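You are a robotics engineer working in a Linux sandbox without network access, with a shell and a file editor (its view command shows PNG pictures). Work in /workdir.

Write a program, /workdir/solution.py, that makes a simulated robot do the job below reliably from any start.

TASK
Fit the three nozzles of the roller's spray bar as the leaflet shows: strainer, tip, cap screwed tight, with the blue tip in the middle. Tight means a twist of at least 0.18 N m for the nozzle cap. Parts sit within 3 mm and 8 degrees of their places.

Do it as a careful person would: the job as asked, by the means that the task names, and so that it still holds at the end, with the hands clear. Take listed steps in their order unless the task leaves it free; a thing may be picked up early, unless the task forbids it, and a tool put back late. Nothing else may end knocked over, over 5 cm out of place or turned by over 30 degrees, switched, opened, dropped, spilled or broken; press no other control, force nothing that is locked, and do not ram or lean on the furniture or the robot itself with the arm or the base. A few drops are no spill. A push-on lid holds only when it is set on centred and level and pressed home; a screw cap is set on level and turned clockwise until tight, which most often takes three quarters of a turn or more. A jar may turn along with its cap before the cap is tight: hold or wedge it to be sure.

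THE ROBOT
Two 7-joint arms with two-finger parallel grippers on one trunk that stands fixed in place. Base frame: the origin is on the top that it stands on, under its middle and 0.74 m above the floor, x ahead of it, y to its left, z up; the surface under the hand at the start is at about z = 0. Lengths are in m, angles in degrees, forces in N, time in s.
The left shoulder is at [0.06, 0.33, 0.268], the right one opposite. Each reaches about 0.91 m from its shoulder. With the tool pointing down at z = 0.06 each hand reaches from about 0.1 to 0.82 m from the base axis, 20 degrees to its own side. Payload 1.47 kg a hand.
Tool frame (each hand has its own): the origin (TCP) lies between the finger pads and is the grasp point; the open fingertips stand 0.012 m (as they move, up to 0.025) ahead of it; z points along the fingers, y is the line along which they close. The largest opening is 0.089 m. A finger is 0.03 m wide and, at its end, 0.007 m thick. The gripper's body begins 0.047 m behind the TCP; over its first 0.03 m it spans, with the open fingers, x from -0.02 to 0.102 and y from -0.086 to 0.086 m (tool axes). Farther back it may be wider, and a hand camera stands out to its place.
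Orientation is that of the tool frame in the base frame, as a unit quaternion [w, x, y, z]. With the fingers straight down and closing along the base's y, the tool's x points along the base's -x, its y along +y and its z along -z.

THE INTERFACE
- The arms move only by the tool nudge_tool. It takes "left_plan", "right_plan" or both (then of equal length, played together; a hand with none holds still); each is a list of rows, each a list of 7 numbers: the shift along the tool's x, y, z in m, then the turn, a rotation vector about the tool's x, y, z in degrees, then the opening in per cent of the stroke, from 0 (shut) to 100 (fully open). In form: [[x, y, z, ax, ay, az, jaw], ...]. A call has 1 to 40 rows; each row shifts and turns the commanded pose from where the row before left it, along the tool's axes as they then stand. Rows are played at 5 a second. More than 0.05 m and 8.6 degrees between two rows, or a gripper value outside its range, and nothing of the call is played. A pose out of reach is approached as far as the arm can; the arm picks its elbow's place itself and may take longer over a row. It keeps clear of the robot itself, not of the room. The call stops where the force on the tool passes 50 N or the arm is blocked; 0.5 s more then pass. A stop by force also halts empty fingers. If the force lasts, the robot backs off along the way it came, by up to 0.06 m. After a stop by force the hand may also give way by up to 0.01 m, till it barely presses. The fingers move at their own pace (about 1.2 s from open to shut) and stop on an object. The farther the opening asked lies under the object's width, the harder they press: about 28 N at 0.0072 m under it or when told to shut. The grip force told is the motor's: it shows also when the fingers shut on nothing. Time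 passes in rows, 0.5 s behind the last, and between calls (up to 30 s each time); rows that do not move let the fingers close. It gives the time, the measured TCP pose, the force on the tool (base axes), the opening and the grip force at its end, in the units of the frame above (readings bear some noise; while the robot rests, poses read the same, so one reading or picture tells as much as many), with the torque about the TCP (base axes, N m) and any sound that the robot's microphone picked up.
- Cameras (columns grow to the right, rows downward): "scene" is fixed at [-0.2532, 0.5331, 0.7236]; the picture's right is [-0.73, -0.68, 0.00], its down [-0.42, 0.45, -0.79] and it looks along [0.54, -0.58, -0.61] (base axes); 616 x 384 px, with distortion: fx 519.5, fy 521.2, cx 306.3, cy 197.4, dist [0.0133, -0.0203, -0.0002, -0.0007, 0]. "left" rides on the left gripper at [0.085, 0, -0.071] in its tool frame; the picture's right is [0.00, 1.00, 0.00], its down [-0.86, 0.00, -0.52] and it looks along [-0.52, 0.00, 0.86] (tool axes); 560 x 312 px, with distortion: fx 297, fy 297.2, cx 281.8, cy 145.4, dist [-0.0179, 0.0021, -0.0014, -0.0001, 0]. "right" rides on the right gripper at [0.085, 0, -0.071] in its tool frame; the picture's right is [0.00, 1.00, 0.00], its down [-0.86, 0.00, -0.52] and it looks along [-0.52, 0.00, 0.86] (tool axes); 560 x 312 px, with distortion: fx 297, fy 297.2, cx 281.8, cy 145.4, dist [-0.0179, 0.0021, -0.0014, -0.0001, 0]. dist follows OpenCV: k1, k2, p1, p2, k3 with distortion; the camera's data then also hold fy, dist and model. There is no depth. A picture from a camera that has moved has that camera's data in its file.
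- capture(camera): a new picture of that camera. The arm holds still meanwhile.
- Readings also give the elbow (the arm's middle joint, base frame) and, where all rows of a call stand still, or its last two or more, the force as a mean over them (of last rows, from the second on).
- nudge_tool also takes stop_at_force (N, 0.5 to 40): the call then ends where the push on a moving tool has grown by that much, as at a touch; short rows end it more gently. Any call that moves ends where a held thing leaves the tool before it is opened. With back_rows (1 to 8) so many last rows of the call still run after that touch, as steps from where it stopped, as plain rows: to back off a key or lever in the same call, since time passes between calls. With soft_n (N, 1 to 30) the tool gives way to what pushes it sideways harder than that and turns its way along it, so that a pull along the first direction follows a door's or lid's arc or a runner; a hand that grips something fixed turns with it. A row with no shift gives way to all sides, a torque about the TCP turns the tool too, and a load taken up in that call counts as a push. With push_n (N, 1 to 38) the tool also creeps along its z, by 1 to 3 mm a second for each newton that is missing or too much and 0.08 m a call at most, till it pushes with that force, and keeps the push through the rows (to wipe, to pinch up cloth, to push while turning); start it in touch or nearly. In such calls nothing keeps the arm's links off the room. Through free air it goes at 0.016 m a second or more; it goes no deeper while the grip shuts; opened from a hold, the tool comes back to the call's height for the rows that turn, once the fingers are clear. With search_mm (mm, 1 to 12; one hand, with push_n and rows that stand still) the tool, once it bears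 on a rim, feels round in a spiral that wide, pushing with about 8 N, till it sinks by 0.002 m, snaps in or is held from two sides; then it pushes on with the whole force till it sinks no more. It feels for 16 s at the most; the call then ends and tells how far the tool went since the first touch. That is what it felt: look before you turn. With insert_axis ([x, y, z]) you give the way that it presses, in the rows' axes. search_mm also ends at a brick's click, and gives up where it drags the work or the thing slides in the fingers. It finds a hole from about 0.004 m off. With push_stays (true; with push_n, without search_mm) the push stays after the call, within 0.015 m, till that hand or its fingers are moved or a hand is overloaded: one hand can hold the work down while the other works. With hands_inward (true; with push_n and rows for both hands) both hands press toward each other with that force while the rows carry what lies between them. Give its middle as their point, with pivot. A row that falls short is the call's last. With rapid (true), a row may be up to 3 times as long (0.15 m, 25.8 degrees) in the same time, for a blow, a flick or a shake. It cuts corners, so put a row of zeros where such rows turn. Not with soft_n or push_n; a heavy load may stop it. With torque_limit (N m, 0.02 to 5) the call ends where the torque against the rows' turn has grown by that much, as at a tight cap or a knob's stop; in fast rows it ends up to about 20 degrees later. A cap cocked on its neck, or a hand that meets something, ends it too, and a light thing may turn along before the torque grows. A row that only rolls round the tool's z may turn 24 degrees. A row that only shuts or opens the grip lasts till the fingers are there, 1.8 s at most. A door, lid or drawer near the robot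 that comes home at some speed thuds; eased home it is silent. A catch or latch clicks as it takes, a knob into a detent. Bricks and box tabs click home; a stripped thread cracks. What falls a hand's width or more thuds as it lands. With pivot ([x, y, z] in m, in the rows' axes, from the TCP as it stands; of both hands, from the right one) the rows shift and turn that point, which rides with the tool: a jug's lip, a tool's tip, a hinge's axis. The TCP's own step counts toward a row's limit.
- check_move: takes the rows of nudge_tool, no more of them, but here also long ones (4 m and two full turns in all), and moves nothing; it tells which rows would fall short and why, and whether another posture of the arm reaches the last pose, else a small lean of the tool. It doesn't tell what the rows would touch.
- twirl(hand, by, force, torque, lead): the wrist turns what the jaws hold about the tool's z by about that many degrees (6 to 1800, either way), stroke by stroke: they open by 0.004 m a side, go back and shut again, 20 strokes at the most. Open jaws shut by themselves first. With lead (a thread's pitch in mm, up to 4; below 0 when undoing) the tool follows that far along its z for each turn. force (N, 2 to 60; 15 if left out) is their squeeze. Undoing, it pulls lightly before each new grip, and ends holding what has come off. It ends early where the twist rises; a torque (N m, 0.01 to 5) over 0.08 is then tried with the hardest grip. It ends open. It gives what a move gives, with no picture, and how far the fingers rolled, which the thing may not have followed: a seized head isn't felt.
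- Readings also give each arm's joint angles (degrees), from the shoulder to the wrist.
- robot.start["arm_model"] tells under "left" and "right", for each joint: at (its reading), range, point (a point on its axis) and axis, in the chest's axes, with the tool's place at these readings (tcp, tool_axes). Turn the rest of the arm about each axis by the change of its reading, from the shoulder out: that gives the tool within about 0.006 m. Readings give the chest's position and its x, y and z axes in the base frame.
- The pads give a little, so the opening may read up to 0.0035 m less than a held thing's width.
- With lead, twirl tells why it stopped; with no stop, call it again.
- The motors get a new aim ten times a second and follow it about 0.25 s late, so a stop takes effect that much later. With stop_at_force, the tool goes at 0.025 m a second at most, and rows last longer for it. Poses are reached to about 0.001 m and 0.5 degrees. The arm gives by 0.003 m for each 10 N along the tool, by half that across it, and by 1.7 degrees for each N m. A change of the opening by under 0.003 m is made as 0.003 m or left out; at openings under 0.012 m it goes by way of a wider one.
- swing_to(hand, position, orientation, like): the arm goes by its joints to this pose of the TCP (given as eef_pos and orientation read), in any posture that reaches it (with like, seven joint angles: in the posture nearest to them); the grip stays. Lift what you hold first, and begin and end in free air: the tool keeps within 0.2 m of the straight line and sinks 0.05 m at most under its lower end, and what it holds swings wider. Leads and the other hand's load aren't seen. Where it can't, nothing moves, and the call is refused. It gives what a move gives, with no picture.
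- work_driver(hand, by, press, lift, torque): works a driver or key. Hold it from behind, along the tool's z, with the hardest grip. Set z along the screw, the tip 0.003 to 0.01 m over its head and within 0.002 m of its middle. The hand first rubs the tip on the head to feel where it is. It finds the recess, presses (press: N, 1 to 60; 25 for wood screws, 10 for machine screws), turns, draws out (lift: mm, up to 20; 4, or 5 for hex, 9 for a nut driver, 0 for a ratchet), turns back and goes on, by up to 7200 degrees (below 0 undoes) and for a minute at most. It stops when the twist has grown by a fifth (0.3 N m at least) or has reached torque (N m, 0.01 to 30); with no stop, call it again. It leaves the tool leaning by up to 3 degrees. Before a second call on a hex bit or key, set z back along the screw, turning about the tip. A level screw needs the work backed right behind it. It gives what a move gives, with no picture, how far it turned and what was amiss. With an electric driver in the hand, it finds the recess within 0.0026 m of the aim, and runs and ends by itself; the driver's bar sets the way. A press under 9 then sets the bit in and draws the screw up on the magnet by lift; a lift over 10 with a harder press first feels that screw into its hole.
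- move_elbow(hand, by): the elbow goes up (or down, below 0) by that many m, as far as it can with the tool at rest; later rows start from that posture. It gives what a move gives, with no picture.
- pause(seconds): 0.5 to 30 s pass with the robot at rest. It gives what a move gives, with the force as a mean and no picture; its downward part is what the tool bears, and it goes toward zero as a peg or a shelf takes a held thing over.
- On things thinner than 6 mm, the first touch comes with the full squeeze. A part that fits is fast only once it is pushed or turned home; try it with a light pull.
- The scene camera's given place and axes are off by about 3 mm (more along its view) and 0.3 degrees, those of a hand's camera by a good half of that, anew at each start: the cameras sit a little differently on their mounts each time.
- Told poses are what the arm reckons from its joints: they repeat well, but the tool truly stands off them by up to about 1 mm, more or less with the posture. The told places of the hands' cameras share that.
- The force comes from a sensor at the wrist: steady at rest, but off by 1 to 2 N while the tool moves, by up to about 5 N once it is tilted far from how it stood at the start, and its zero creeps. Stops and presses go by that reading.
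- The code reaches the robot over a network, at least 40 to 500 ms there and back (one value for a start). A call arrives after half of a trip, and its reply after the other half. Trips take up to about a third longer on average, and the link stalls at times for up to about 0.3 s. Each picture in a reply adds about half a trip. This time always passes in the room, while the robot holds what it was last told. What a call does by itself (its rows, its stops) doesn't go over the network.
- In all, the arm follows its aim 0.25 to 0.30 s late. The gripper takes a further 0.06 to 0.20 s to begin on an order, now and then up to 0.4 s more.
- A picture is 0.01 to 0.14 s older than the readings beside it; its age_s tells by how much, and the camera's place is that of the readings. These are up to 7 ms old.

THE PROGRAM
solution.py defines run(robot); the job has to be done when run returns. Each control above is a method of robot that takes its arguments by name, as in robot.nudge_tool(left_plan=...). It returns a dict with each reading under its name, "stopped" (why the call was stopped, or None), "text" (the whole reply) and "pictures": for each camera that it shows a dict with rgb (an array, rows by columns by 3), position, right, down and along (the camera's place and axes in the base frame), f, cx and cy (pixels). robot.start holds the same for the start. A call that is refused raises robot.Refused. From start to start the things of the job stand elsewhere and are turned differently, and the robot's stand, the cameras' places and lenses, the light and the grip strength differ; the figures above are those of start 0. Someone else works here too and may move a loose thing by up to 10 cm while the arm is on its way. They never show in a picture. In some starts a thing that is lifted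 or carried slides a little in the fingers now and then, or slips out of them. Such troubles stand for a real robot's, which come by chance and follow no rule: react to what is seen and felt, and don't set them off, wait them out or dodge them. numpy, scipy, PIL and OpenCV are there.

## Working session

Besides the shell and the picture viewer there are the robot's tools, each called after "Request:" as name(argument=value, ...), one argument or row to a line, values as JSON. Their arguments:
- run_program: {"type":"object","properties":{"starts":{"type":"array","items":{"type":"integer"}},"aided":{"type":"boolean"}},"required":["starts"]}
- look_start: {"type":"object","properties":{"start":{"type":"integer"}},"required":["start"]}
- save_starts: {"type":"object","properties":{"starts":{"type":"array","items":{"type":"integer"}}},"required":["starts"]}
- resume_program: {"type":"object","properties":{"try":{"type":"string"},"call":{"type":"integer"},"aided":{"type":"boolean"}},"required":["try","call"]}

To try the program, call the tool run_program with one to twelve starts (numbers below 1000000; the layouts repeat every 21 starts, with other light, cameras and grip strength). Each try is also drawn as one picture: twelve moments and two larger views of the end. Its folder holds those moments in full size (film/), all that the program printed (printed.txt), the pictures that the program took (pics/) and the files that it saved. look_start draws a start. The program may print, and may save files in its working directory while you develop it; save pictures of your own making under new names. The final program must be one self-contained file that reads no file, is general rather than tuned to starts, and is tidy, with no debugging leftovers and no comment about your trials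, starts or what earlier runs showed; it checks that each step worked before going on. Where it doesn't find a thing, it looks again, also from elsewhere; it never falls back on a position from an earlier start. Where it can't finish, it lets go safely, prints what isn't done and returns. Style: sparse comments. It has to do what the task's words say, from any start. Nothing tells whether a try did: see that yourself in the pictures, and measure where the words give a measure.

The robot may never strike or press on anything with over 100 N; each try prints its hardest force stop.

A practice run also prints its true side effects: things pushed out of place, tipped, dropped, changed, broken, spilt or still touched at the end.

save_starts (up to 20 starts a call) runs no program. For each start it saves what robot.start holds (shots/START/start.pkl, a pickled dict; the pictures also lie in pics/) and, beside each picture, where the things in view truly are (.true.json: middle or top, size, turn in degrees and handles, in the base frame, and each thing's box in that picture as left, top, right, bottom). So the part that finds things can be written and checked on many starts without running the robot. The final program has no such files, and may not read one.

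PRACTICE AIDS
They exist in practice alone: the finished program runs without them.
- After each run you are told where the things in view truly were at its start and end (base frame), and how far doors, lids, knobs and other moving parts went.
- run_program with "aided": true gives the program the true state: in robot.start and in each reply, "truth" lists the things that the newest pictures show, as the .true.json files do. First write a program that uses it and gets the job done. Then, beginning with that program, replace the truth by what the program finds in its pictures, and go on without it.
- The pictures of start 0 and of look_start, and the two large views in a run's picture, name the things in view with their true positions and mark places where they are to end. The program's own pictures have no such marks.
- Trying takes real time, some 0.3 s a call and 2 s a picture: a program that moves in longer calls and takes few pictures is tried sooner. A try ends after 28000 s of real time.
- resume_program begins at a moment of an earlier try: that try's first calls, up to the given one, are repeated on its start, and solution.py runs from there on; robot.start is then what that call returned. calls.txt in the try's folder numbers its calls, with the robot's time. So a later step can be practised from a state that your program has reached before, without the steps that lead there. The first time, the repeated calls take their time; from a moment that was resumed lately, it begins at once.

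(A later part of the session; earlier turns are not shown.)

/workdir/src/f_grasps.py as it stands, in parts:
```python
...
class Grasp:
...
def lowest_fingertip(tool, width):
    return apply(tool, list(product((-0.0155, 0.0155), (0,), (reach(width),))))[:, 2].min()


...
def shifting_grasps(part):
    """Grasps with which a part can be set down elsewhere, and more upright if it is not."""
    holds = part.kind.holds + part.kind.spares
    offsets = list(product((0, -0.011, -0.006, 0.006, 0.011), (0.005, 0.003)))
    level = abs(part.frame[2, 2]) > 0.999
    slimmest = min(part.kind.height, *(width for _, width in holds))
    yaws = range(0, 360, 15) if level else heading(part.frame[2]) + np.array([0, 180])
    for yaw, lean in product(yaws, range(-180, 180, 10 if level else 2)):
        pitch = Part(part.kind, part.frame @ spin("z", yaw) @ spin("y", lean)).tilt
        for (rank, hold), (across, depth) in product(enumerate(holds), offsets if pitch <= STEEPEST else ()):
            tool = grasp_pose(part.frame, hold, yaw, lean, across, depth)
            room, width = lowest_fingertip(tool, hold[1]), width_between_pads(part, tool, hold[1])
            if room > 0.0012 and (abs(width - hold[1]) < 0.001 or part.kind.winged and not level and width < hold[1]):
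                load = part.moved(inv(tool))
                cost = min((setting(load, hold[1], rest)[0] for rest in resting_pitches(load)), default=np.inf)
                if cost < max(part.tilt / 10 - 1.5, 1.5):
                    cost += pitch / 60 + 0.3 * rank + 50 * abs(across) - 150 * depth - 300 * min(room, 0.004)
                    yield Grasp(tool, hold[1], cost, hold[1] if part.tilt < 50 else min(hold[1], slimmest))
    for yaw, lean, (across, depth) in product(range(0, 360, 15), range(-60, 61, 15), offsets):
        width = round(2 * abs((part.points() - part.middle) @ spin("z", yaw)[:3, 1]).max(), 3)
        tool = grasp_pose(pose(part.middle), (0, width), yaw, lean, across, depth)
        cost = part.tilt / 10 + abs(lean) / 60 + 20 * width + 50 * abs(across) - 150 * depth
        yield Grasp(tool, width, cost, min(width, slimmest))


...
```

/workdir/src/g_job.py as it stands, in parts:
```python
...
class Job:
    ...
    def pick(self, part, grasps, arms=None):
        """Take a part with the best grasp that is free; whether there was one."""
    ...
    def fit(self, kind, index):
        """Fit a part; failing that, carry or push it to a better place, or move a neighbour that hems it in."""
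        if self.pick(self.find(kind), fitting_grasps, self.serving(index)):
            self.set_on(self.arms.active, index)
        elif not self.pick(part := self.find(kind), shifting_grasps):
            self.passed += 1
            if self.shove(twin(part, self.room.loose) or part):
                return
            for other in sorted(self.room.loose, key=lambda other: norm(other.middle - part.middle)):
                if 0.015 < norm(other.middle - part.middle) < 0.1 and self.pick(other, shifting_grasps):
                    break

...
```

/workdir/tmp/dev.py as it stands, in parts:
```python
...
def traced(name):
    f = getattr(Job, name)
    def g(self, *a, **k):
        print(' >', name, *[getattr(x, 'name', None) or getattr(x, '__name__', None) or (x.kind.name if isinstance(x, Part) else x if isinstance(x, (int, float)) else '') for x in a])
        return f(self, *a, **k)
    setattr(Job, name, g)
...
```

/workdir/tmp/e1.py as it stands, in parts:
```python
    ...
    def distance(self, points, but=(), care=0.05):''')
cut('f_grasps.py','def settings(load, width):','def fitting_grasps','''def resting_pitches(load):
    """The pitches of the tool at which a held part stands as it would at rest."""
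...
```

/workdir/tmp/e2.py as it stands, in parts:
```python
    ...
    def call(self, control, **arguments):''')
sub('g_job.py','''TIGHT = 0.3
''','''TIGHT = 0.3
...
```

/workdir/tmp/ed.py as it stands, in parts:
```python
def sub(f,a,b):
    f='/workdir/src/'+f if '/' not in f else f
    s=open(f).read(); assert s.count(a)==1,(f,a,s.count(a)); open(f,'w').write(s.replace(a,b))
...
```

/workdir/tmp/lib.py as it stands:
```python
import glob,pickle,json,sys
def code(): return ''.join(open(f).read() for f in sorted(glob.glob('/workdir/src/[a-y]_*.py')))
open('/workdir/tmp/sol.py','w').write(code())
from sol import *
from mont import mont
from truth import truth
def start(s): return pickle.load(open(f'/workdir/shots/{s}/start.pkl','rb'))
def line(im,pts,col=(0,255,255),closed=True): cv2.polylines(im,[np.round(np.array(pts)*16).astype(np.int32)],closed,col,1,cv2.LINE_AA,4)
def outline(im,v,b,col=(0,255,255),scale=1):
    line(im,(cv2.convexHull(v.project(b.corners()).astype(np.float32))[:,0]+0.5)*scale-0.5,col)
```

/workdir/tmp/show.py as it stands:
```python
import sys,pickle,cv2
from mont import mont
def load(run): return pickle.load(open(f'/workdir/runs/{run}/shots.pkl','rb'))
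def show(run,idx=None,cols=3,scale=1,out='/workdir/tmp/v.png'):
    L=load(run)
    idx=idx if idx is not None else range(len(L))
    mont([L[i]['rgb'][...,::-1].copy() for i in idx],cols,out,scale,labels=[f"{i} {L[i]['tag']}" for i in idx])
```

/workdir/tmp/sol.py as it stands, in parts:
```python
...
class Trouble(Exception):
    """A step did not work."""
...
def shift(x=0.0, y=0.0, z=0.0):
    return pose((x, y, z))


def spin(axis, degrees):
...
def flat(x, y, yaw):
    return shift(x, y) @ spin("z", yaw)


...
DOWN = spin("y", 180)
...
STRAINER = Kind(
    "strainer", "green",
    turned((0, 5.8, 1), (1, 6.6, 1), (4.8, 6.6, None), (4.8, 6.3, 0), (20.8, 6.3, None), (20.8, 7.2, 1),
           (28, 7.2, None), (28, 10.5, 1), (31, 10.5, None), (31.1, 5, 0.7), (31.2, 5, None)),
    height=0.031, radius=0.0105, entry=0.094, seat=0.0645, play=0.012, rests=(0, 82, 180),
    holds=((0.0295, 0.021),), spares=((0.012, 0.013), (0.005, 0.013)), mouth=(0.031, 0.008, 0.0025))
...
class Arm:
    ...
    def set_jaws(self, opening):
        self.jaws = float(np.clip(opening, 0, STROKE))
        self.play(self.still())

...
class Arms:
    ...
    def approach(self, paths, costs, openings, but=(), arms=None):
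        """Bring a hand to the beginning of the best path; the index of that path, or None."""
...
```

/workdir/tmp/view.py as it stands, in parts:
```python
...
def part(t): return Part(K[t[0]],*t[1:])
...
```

```bash
cd /workdir/tmp && sed -n 600,650p ../runs/052_start1/log.txt | cut -c1-200; python view.py 052_start1 78f 79f 80f 81f 82f 77f
```

```text
   c461 1323.5 r swing  [ 320.2 -197.5  116.9] yaw 90.1 q [ -12   -9    0  162   65   70 -152] w 88.8 F [-0.5 -0.2  0.8] Mz -0.06  
   pic 77 look_from call 463
     + pic 77 red tip [319.6 -88.4  10.6] tilt 42 yaw -157 sc 0.88 | err(tool) [ 0.8 -0.4  0.3] tilt 42 yaw -13.0 det 1029
     loose 4 of 4
 > pick red tip shifting_grasps
 > shove red tip
   c464 1357.2 r swing  [ 319.6 -197.5  256.6] yaw 90.1 q [ -14  -34   -3  158   56   85 -126] w 88.8 F [ 0.  -0.2  0.8] Mz -0.01  
   c465 1359.8 r swing  [361.  -63.3 157.2] yaw 135.0 q [ 41  29   2  92  -2 104 -92] w 88.8 F [-0.1  0.2  0.3] Mz 0.04  
   c466 1361.1 r swing  [360.6 -64.1  96.6] yaw 135.2 q [ 40  34   3  95  -3  96 -91] w 88.8 F [-0.3  0.1  0. ] Mz 0.06  
   c467 1366.8 r nudge 24 4 [325.6 -98.6  47.5] yaw 135.0 q [ 40  31   3 110  -3  84 -91] w 88.8 F [-0.3  0.1  0.1] Mz 0.05  
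   c468 1369.0 r nudge 6 4 [ 310.2 -101.7   48.3] yaw 135.1 q [ 40  29   4 113  -3  83 -90] w 88.8 F [0.1 0.  0.5] Mz 0.01  
   c469 1370.4 r nudge 2 [325.9 -99.1  47.7] yaw 134.6 q [ 39  31   3 110  -3  84 -90] w 88.8 F [-0.1  0.3  0. ] Mz 0.04  
   c470 1372.3 r nudge 5 [360.  -63.7  96.8] yaw 135.1 q [ 40  34   4  95  -3  96 -90] w 88.8 F [0.3 0.2 0.2] Mz 0.01  
 > find red tip
   c471 1374.9 r swing  [ 304.2 -148.8  148.9] yaw 90.1 q [  16  -34   -1  168   54   48 -112] w 88.8 F [-0.4 -0.6  1.2] Mz -0.03  
   pic 78 look_from call 473
     + pic 78 red tip [316.5 -89.5  10.6] tilt 42 yaw -150 sc 0.95 | err(tool) [ 0.7 -0.5 -0.2] tilt 42 yaw -14.0 det 1190
     loose 4 of 4
 > pick red tip fitting_grasps 
 > find red tip
   c474 1382.2 r swing  [ 317.4 -198.7  116. ] yaw 90.5 q [ -13   -9    0  162   65   70 -152] w 88.8 F [-0.1 -0.6  1.3] Mz 0.0  
   pic 79 look_from call 476
     + pic 79 red tip [316.8 -89.9  10.6] tilt 42 yaw -160 sc 0.86 | err(tool) [ 0.6 -0.2 -0.2] tilt 42 yaw -14.0 det 1033
     loose 4 of 4
 > pick red tip shifting_grasps
   c477 1390.1 r nudge 1 [ 317.  -198.3  115.9] yaw 90.4 q [ -13   -9    0  163   65   70 -152] w 34.1 F [-0.1 -0.5  1.3] Mz -0.01  
   c478 1391.6 r swing  [ 316.7 -198.3  175.8] yaw 90.2 q [ -14  -23   -1  163   60   76 -140] w 34.1 F [-0.5  0.   0.9] Mz -0.06  
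   c479 1395.4 r swing  [ 298.9 -107.7   98.4] yaw 45.2 q [ 43 -23   0 169   2  19  -4] w 34.1 F [-0.3 -0.3  1.2] Mz 0.01  
   pic 80 sight call 481
     loose 4 of 4
   pic 81 sight call 484
     loose 4 of 4
   c485 1406.2 r swing  [ 299.  -107.9   98.3] yaw 45.2 q [ 43 -23   0 169   2  19  -4] w 34.1 F [-0.3 -0.3  1.4] Mz 0.01  
 > take right red tip 
   c486 1412.0 r nudge 24 5 [ 305.  -101.9   28.8] yaw 44.7 q [ 48  -2  -3 168   8  -1  -8] w 34.1 F [-0.2 -0.6  1.1] Mz 0.03  
   c487 1413.7 r nudge 1 [ 305.4 -101.9   30.9] yaw 44.7 q [ 48  -2  -3 168   8  -1  -8] w 13.3 F [-1.7 -0.8  5.1] Mz 0.01 stopped in row 1 (right hand): the force on the tool passed its limit at 50 N
   c488 1415.7 r nudge 5 4 [ 298.7 -108.3   31.7] yaw 44.6 q [ 46  -4  -2 170   7  -1  -7] w 12.7 F [-0.2 -0.4  1.1] Mz 0.01  
   c489 1417.7 r nudge 5 [ 292.7 -114.2   98. ] yaw 45.2 q [ 42 -25   1 171   3  20  -5] w 12.7 F [-0.8  0.   0.6] Mz -0.01  
 > put_down right 
   pic 82 load_has_slid call 491
     refit red tip [306.9 -99.9  80.8] tilt 42 yaw -160 sc 0.83 | err(tool) [ 0.4 -0.1 -1.7] tilt 32 yaw 2.0 moved [ 3.4 -0.2 -0. ] 0.0
     refit red tip [307.  -99.9  80.8] tilt 35 yaw -157 sc 0.83 | err(tool) [ 0.5 -0.1 -1.7] tilt 32 yaw 2.0 moved [0.1 0.  0. ] 7.5
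   c492 1421.6 r swing  [ 293.  -114.3  158.5] yaw 45.2 q [ 41 -37   1 166   2  36  -4] w 12.7 F [-0.4 -0.1  0.6] Mz 0.0  
   c493 1424.6 r swing  [ 395.1 -440.   142.8] yaw 60.0 q [ -2  -5  -1 139 -30  64 -45] w 12.7 F [-0.2  0.   0.4] Mz 0.04  
   c494 1425.9 r swing  [ 394.8 -439.6   83. ] yaw 60.0 q [ -2   3  -1 141 -33  55 -40] w 12.7 F [-0.1  0.3  0.5] Mz 0.05  
   c495 1428.8 r nudge 10 3 [ 394.6 -439.7   55.5] yaw 59.8 q [ -3   7  -2 142 -35  51 -37] w 12.7 F [-0.5 -0.2  0.6] Mz 0.06  
   c496 1434.4 r nudge 33 2 [ 394.4 -439.7   38.8] yaw 59.9 q [ -3  10  -2 142 -37  48 -35] w 12.7 F [-0.2  0.   0.8] Mz 0.04 stopped in row 23 (right hand): the force on the tool changed by as much a
   c497 1436.7 r nudge 1 [ 393.9 -440.4   38.8] yaw 59.9 q [ -3  10  -2 142 -37  48 -35] w 32.0 F [-0.4  0.3  0.8] Mz 0.07  
   c498 1438.6 r nudge 5 [ 403.7 -424.6  105.5] yaw 59.9 q [ -1   1   0 139 -30  59 -41] w 32.0 F [-0.3  0.   0.3] Mz 0.04  
 > find red tip
   c499 1441.4 r swing  [ 354.6 -478.2  148.5] yaw 44.8 q [ -48  -18   -1  154   48   58 -125] w 32.0 F [-0.5 -0.1  1. ] Mz -0.02  
```

View /workdir/tmp/v.png

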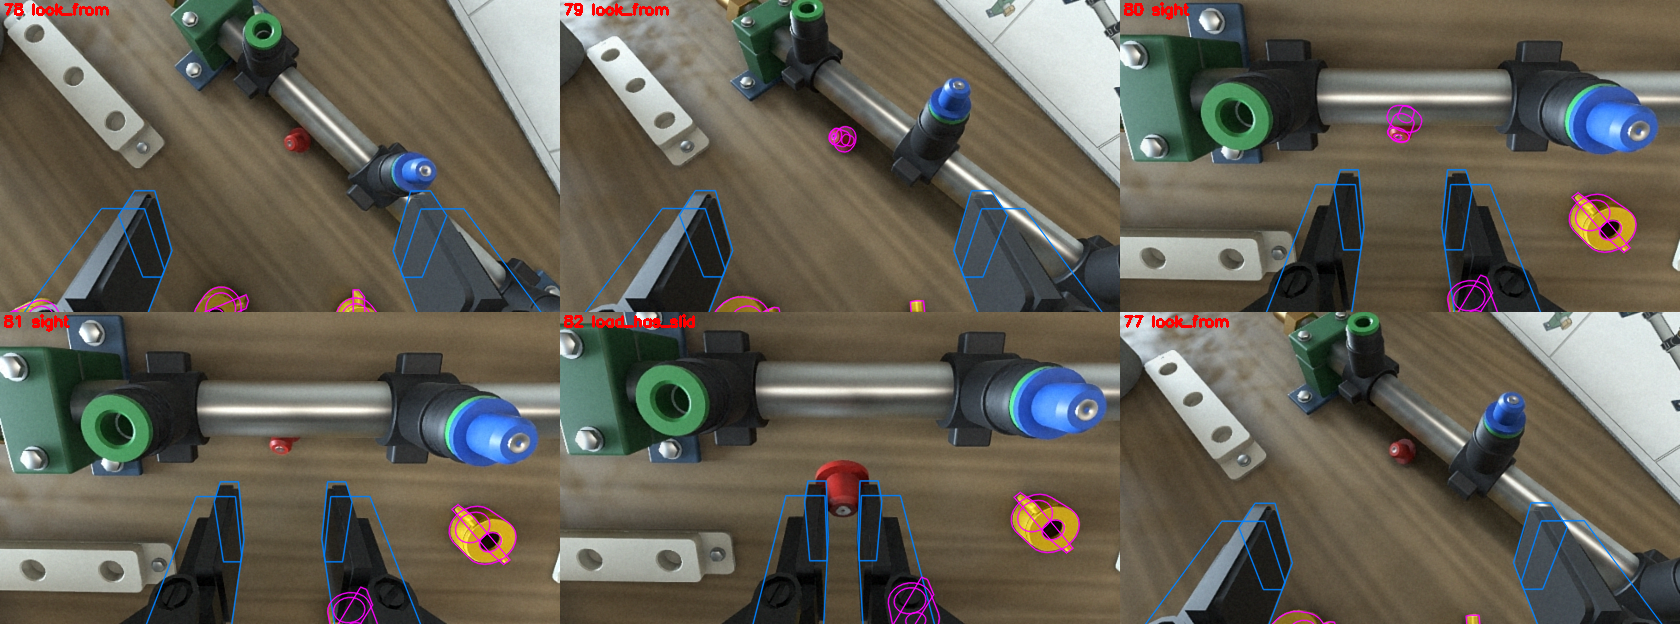

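```bash
cd /workdir/tmp && python - <<'E'
from ed import *
sub('f_grasps.py','''        cost = part.tilt / 10 + abs(lean) / 60 + 20 * width + 50 * abs(across) - 150 * depth
        yield Grasp(tool, width, cost, min(width, slimmest))''','''        if lowest_fingertip(tool, width) > 0.002:
            cost = part.tilt / 10 + abs(lean) / 60 + 20 * width + 50 * abs(across) - 150 * depth
            yield Grasp(tool, width, cost, min(width, slimmest))''')
sub('g_job.py','part.middle) < 0.1 and self.pick(other','part.middle) < 0.068 and self.pick(other')
E
cat > x_drop2.py <<'E'

# test hook: parts are dropped beside the pipe
_set_on = Job.set_on
DROPPED = set()
def set_on(self, arm, index):
    key = (arm.load.kind.name, index)
    rng = np.random.default_rng(int(abs(arm.robot.start['left_eef_pos'][0]) * 1e6) + len(DROPPED))
    if key not in DROPPED and (index == 2 or arm.load.kind is STRAINER):
        DROPPED.add(key)
        tools = [self.room.bar @ flat(rng.uniform(-0.05, -0.02), rng.uniform(-0.13, 0.13), rng.uniform(0, 360)) @ shift(z=rng.uniform(0.15, 0.18)) @ DOWN @ spin('x', rng.uniform(-20, 20)) @ spin('y', rng.uniform(-20, 20)) for _ in range(20)]
        self.arms.approach(np.array(tools)[:, None], 0, arm.opening, arms=[arm])
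        j = arm.jaws; arm.set_jaws(j + 0.02); arm.set_jaws(j)
        print(' DROP', key); raise Trouble('dev drop')
    return _set_on(self, arm, index)
Job.set_on = set_on
Job.stroke = lambda self, index: True
traced('shove')
_print = print
def print(*a):
    if 'dev drop' not in str(a[0]): _print(*a)
E
./build.sh tmp/x_drop2.py
cat > st.sh <<'E'
for s in "${@:2}"; do echo; echo == $s; python story.py $1_start$s | awk '{ if ($2=="SHOVE" && NF==2) printf " S%s", $1; else printf "\n%s", $0 }'; done
E
```

```text
1712 solution.py
```

Request:
run_program(
  starts=[2,5,9,12,16,20],
  aided=true,
)

```text
start 2: the program ran to its end; ended at 7399 s after 3542 calls; force stops 0; side effects: spray tip on the floor; picture: runs/053_start2/film.png
truly, at the start (base frame, m): nozzle strainer middle [0.227, 0.101, 0.02], turned -30.0 degrees; red spray tip middle [0.152, -0.278, 0.011], turned 63.0 degrees; nozzle strainer middle [0.14, 0.026, 0.016], turned -42.0 degrees; blue spray tip middle [0.298, -0.318, 0.011], turned -78.0 degrees; nozzle strainer middle [0.168, -0.124, 0.016], turned -150.0 degrees; red spray tip middle [0.267, -0.407, 0.011], turned 50.0 degrees; nozzle cap middle [0.303, 0.2, 0.009], turned -89.0 degrees; nozzle cap middle [0.281, -0.032, 0.009], turned -44.0 degrees; nozzle cap middle [0.253, -0.155, 0.009], turned -74.0 degrees; spray bar leaflet middle [0.525, -0.116, 0.133], turned -80.0 degrees; hose clips box middle [0.665, 0.42, 0.045], turned -84.0 degrees
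truly, at the end (base frame, m): nozzle strainer middle [0.33, 0.064, 0.08], turned 178.0 degrees; red spray tip middle [0.33, -0.165, 0.1], turned 108.0 degrees; blue spray tip middle [0.298, -0.318, 0.011], turned -78.0 degrees; nozzle cap middle [0.303, 0.2, 0.009], turned -89.0 degrees; nozzle cap middle [0.259, 0.01, 0.009], turned -31.0 degrees; nozzle cap middle [0.33, -0.165, 0.096], turned -73.0 degrees
Setback: the left hand did not get to its place: it fell short. @367
Setback: no strainer was found. @401
Setback: no red tip was found. @491
Setback: no red tip was found. @506
Setback: no red tip was found. @521
Setback: no red tip was found. @576
Setback: no red tip was found. @591
Setback: no red tip was found. @606
Not done: the cap of nozzle 1 is not tight; nozzle 2 lacks its strainer, blue tip, cap; nozzle 3 lacks its red tip, cap. @606

start 5: the program ran to its end; ended at 1965 s after 1021 calls; force stops 0; side effects: none; picture: runs/053_start5/film.png
truly, at the start (base frame, m): nozzle strainer middle [0.352, 0.228, 0.016], turned 164.0 degrees; red spray tip middle [0.203, -0.155, 0.011], turned 139.0 degrees; nozzle strainer middle [0.267, -0.093, 0.016], turned -51.0 degrees; blue spray tip middle [0.181, -0.04, 0.011], turned -101.0 degrees; nozzle strainer middle [0.272, 0.011, 0.016], turned 142.0 degrees; red spray tip middle [0.351, -0.484, 0.011], turned 127.0 degrees; nozzle cap middle [0.107, 0.021, 0.009], turned 3.0 degrees; nozzle cap middle [0.075, 0.102, 0.009], turned 35.0 degrees; nozzle cap middle [0.147, -0.167, 0.009], turned 80.0 degrees; spray bar leaflet middle [0.539, -0.104, 0.133], turned -97.0 degrees
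truly, at the end (base frame, m): blue spray tip middle [0.33, -0.1, 0.1], turned -71.0 degrees; red spray tip middle [0.331, 0.015, 0.1], turned 57.0 degrees; nozzle cap middle [0.33, 0.015, 0.096], turned 151.0 degrees; nozzle cap middle [0.33, -0.1, 0.096], turned 90.0 degrees
Setback: no cap was found. @141
Not done: the cap of nozzle 1 is not tight; the cap of nozzle 2 is not tight; the cap of nozzle 3 is not tight. @178

start 9: the program ran to its end; ended at 2355 s after 1063 calls; force stops 0; side effects: none; picture: runs/053_start9/film.png
truly, at the start (base frame, m): nozzle strainer middle [0.284, 0.21, 0.016], turned 25.0 degrees; red spray tip middle [0.294, -0.456, 0.011], turned 87.0 degrees; nozzle strainer middle [0.218, -0.144, 0.016], turned 67.0 degrees; blue spray tip middle [0.289, -0.114, 0.011], turned -175.0 degrees; nozzle strainer middle [0.271, -0.243, 0.016], turned -42.0 degrees; nozzle cap middle [0.391, 0.094, 0.009], turned 64.0 degrees; nozzle cap middle [0.107, -0.136, 0.009], turned -92.0 degrees; nozzle cap middle [0.11, -0.217, 0.009], turned -170.0 degrees; spray bar leaflet middle [0.512, -0.26, 0.133], turned -101.0 degrees; hose clips box middle [0.665, 0.27, 0.045], turned -84.0 degrees
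truly, at the end (base frame, m): red spray tip middle [0.33, -0.315, 0.1], turned 59.0 degrees; blue spray tip middle [0.329, -0.2, 0.1], turned 24.0 degrees; red spray tip middle [0.33, -0.085, 0.1], turned 57.0 degrees; nozzle cap middle [0.33, -0.315, 0.096], turned -61.0 degrees; nozzle cap middle [0.33, -0.085, 0.096], turned -76.0 degrees; nozzle cap middle [0.33, -0.2, 0.096], turned -165.0 degrees
Setback: the red tip slid in the fingers. @83
Not done: the cap of nozzle 1 is not tight; the cap of nozzle 2 is not tight; the cap of nozzle 3 is not tight. @198

start 12: the program ran to its end; ended at 1993 s after 1071 calls; force stops 0; side effects: spray tip on the floor; picture: runs/053_start12/film.png
truly, at the start (base frame, m): nozzle strainer middle [0.204, 0.229, 0.02], turned -136.0 degrees; red spray tip middle [0.185, -0.162, 0.011], turned 8.0 degrees; nozzle strainer middle [0.237, -0.13, 0.016], turned 61.0 degrees; blue spray tip middle [0.148, -0.094, 0.011], turned 28.0 degrees; nozzle strainer middle [0.222, -0.007, 0.016], turned -149.0 degrees; red spray tip middle [0.19, -0.416, 0.011], turned 61.0 degrees; nozzle cap middle [0.143, 0.16, 0.009], turned 81.0 degrees; nozzle cap middle [0.294, 0.177, 0.009], turned -7.0 degrees; nozzle cap middle [0.095, 0.017, 0.009], turned -105.0 degrees; spray bar leaflet middle [0.533, -0.138, 0.133], turned -72.0 degrees; hose clips box middle [0.665, 0.37, 0.045], turned -84.0 degrees
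truly, at the end (base frame, m): red spray tip middle [0.33, -0.215, 0.1], turned 24.0 degrees; blue spray tip middle [0.33, -0.1, 0.1], turned 175.0 degrees; nozzle strainer middle [0.33, 0.015, 0.08], turned 95.0 degrees; nozzle cap middle [0.33, -0.1, 0.096], turned 76.0 degrees; nozzle cap middle [0.294, 0.177, 0.009], turned -7.0 degrees; nozzle cap middle [0.33, -0.215, 0.096], turned -62.0 degrees
Setback: the blue tip slid in the fingers. @84
Setback: no red tip was found. @113
Setback: no red tip was found. @128
Setback: no red tip was found. @143
Setback: no red tip was found. @170
Setback: no red tip was found. @185
Setback: no red tip was found. @200
Not done: the cap of nozzle 1 is not tight; the cap of nozzle 2 is not tight; nozzle 3 lacks its red tip, cap. @200

start 16: the program ran to its end; ended at 1310 s after 706 calls; force stops 0; side effects: none; picture: runs/053_start16/film.png
truly, at the start (base frame, m): nozzle strainer middle [0.012, 0.164, 0.016], turned 100.0 degrees; red spray tip middle [0.082, -0.145, 0.011], turned -94.0 degrees; nozzle strainer middle [0.227, 0.051, 0.016], turned 36.0 degrees; blue spray tip middle [0.248, -0.153, 0.011], turned 3.0 degrees; nozzle strainer middle [0.247, 0.184, 0.016], turned 136.0 degrees; red spray tip middle [0.319, -0.3, 0.011], turned -82.0 degrees; nozzle cap middle [0.325, 0.27, 0.009], turned 80.0 degrees; nozzle cap middle [0.172, -0.099, 0.009], turned -154.0 degrees; nozzle cap middle [0.131, 0.046, 0.009], turned 124.0 degrees; spray bar leaflet middle [0.527, 0.09, 0.133], turned -100.0 degrees; hose clips box middle [0.665, 0.47, 0.045], turned -84.0 degrees
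truly, at the end (base frame, m): red spray tip middle [0.329, -0.115, 0.1], turned -63.0 degrees; blue spray tip middle [0.33, 0.0, 0.1], turned 2.0 degrees; red spray tip middle [0.33, 0.115, 0.1], turned -20.0 degrees; nozzle cap middle [0.33, -0.115, 0.096], turned -15.0 degrees; nozzle cap middle [0.33, 0.0, 0.096], turned -119.0 degrees; nozzle cap middle [0.33, 0.115, 0.096], turned -137.0 degrees
Setback: the strainer was not gripped as meant. @22
Not done: the cap of nozzle 1 is not tight; the cap of nozzle 2 is not tight; the cap of nozzle 3 is not tight. @123

start 20: the program ran to its end; ended at 2318 s after 958 calls; force stops 0; side effects: none; picture: runs/053_start20/film.png
truly, at the start (base frame, m): nozzle strainer middle [0.573, 0.423, 0.016], turned -143.0 degrees; red spray tip middle [0.162, -0.01, 0.011], turned 28.0 degrees; nozzle strainer middle [0.326, 0.14, 0.016], turned -3.0 degrees; blue spray tip middle [0.347, 0.042, 0.011], turned 87.0 degrees; nozzle strainer middle [0.598, 0.207, 0.016], turned -68.0 degrees; red spray tip middle [0.204, -0.091, 0.011], turned -60.0 degrees; nozzle cap middle [0.285, 0.184, 0.009], turned -71.0 degrees; nozzle cap middle [0.32, 0.251, 0.009], turned 174.0 degrees; nozzle cap middle [0.041, 0.102, 0.009], turned 152.0 degrees; spray bar leaflet middle [0.57, -0.019, 0.133], turned -134.0 degrees
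truly, at the end (base frame, m): red spray tip middle [0.395, 0.435, 0.011], turned 172.0 degrees; nozzle strainer middle [0.449, 0.232, 0.009], turned 81.0 degrees; blue spray tip middle [0.375, 0.12, 0.1], turned 83.0 degrees; red spray tip middle [0.294, 0.039, 0.1], turned -28.0 degrees; nozzle cap middle [0.375, 0.12, 0.096], turned -96.0 degrees; nozzle cap middle [0.293, 0.039, 0.096], turned 170.0 degrees; nozzle cap middle [0.041, 0.102, 0.009], turned 152.0 degrees
Setback: the strainer was not gripped as meant. @18
Setback: the red tip slid in the fingers. @95
Setback: the left hand did not get to its place: stopped (left hand): the held thing left the tool; the commanded pose is now the measured one. @114
Not done: the cap of nozzle 1 is not tight; the cap of nozzle 2 is not tight; nozzle 3 lacks its strainer, red tip, cap. @224
```

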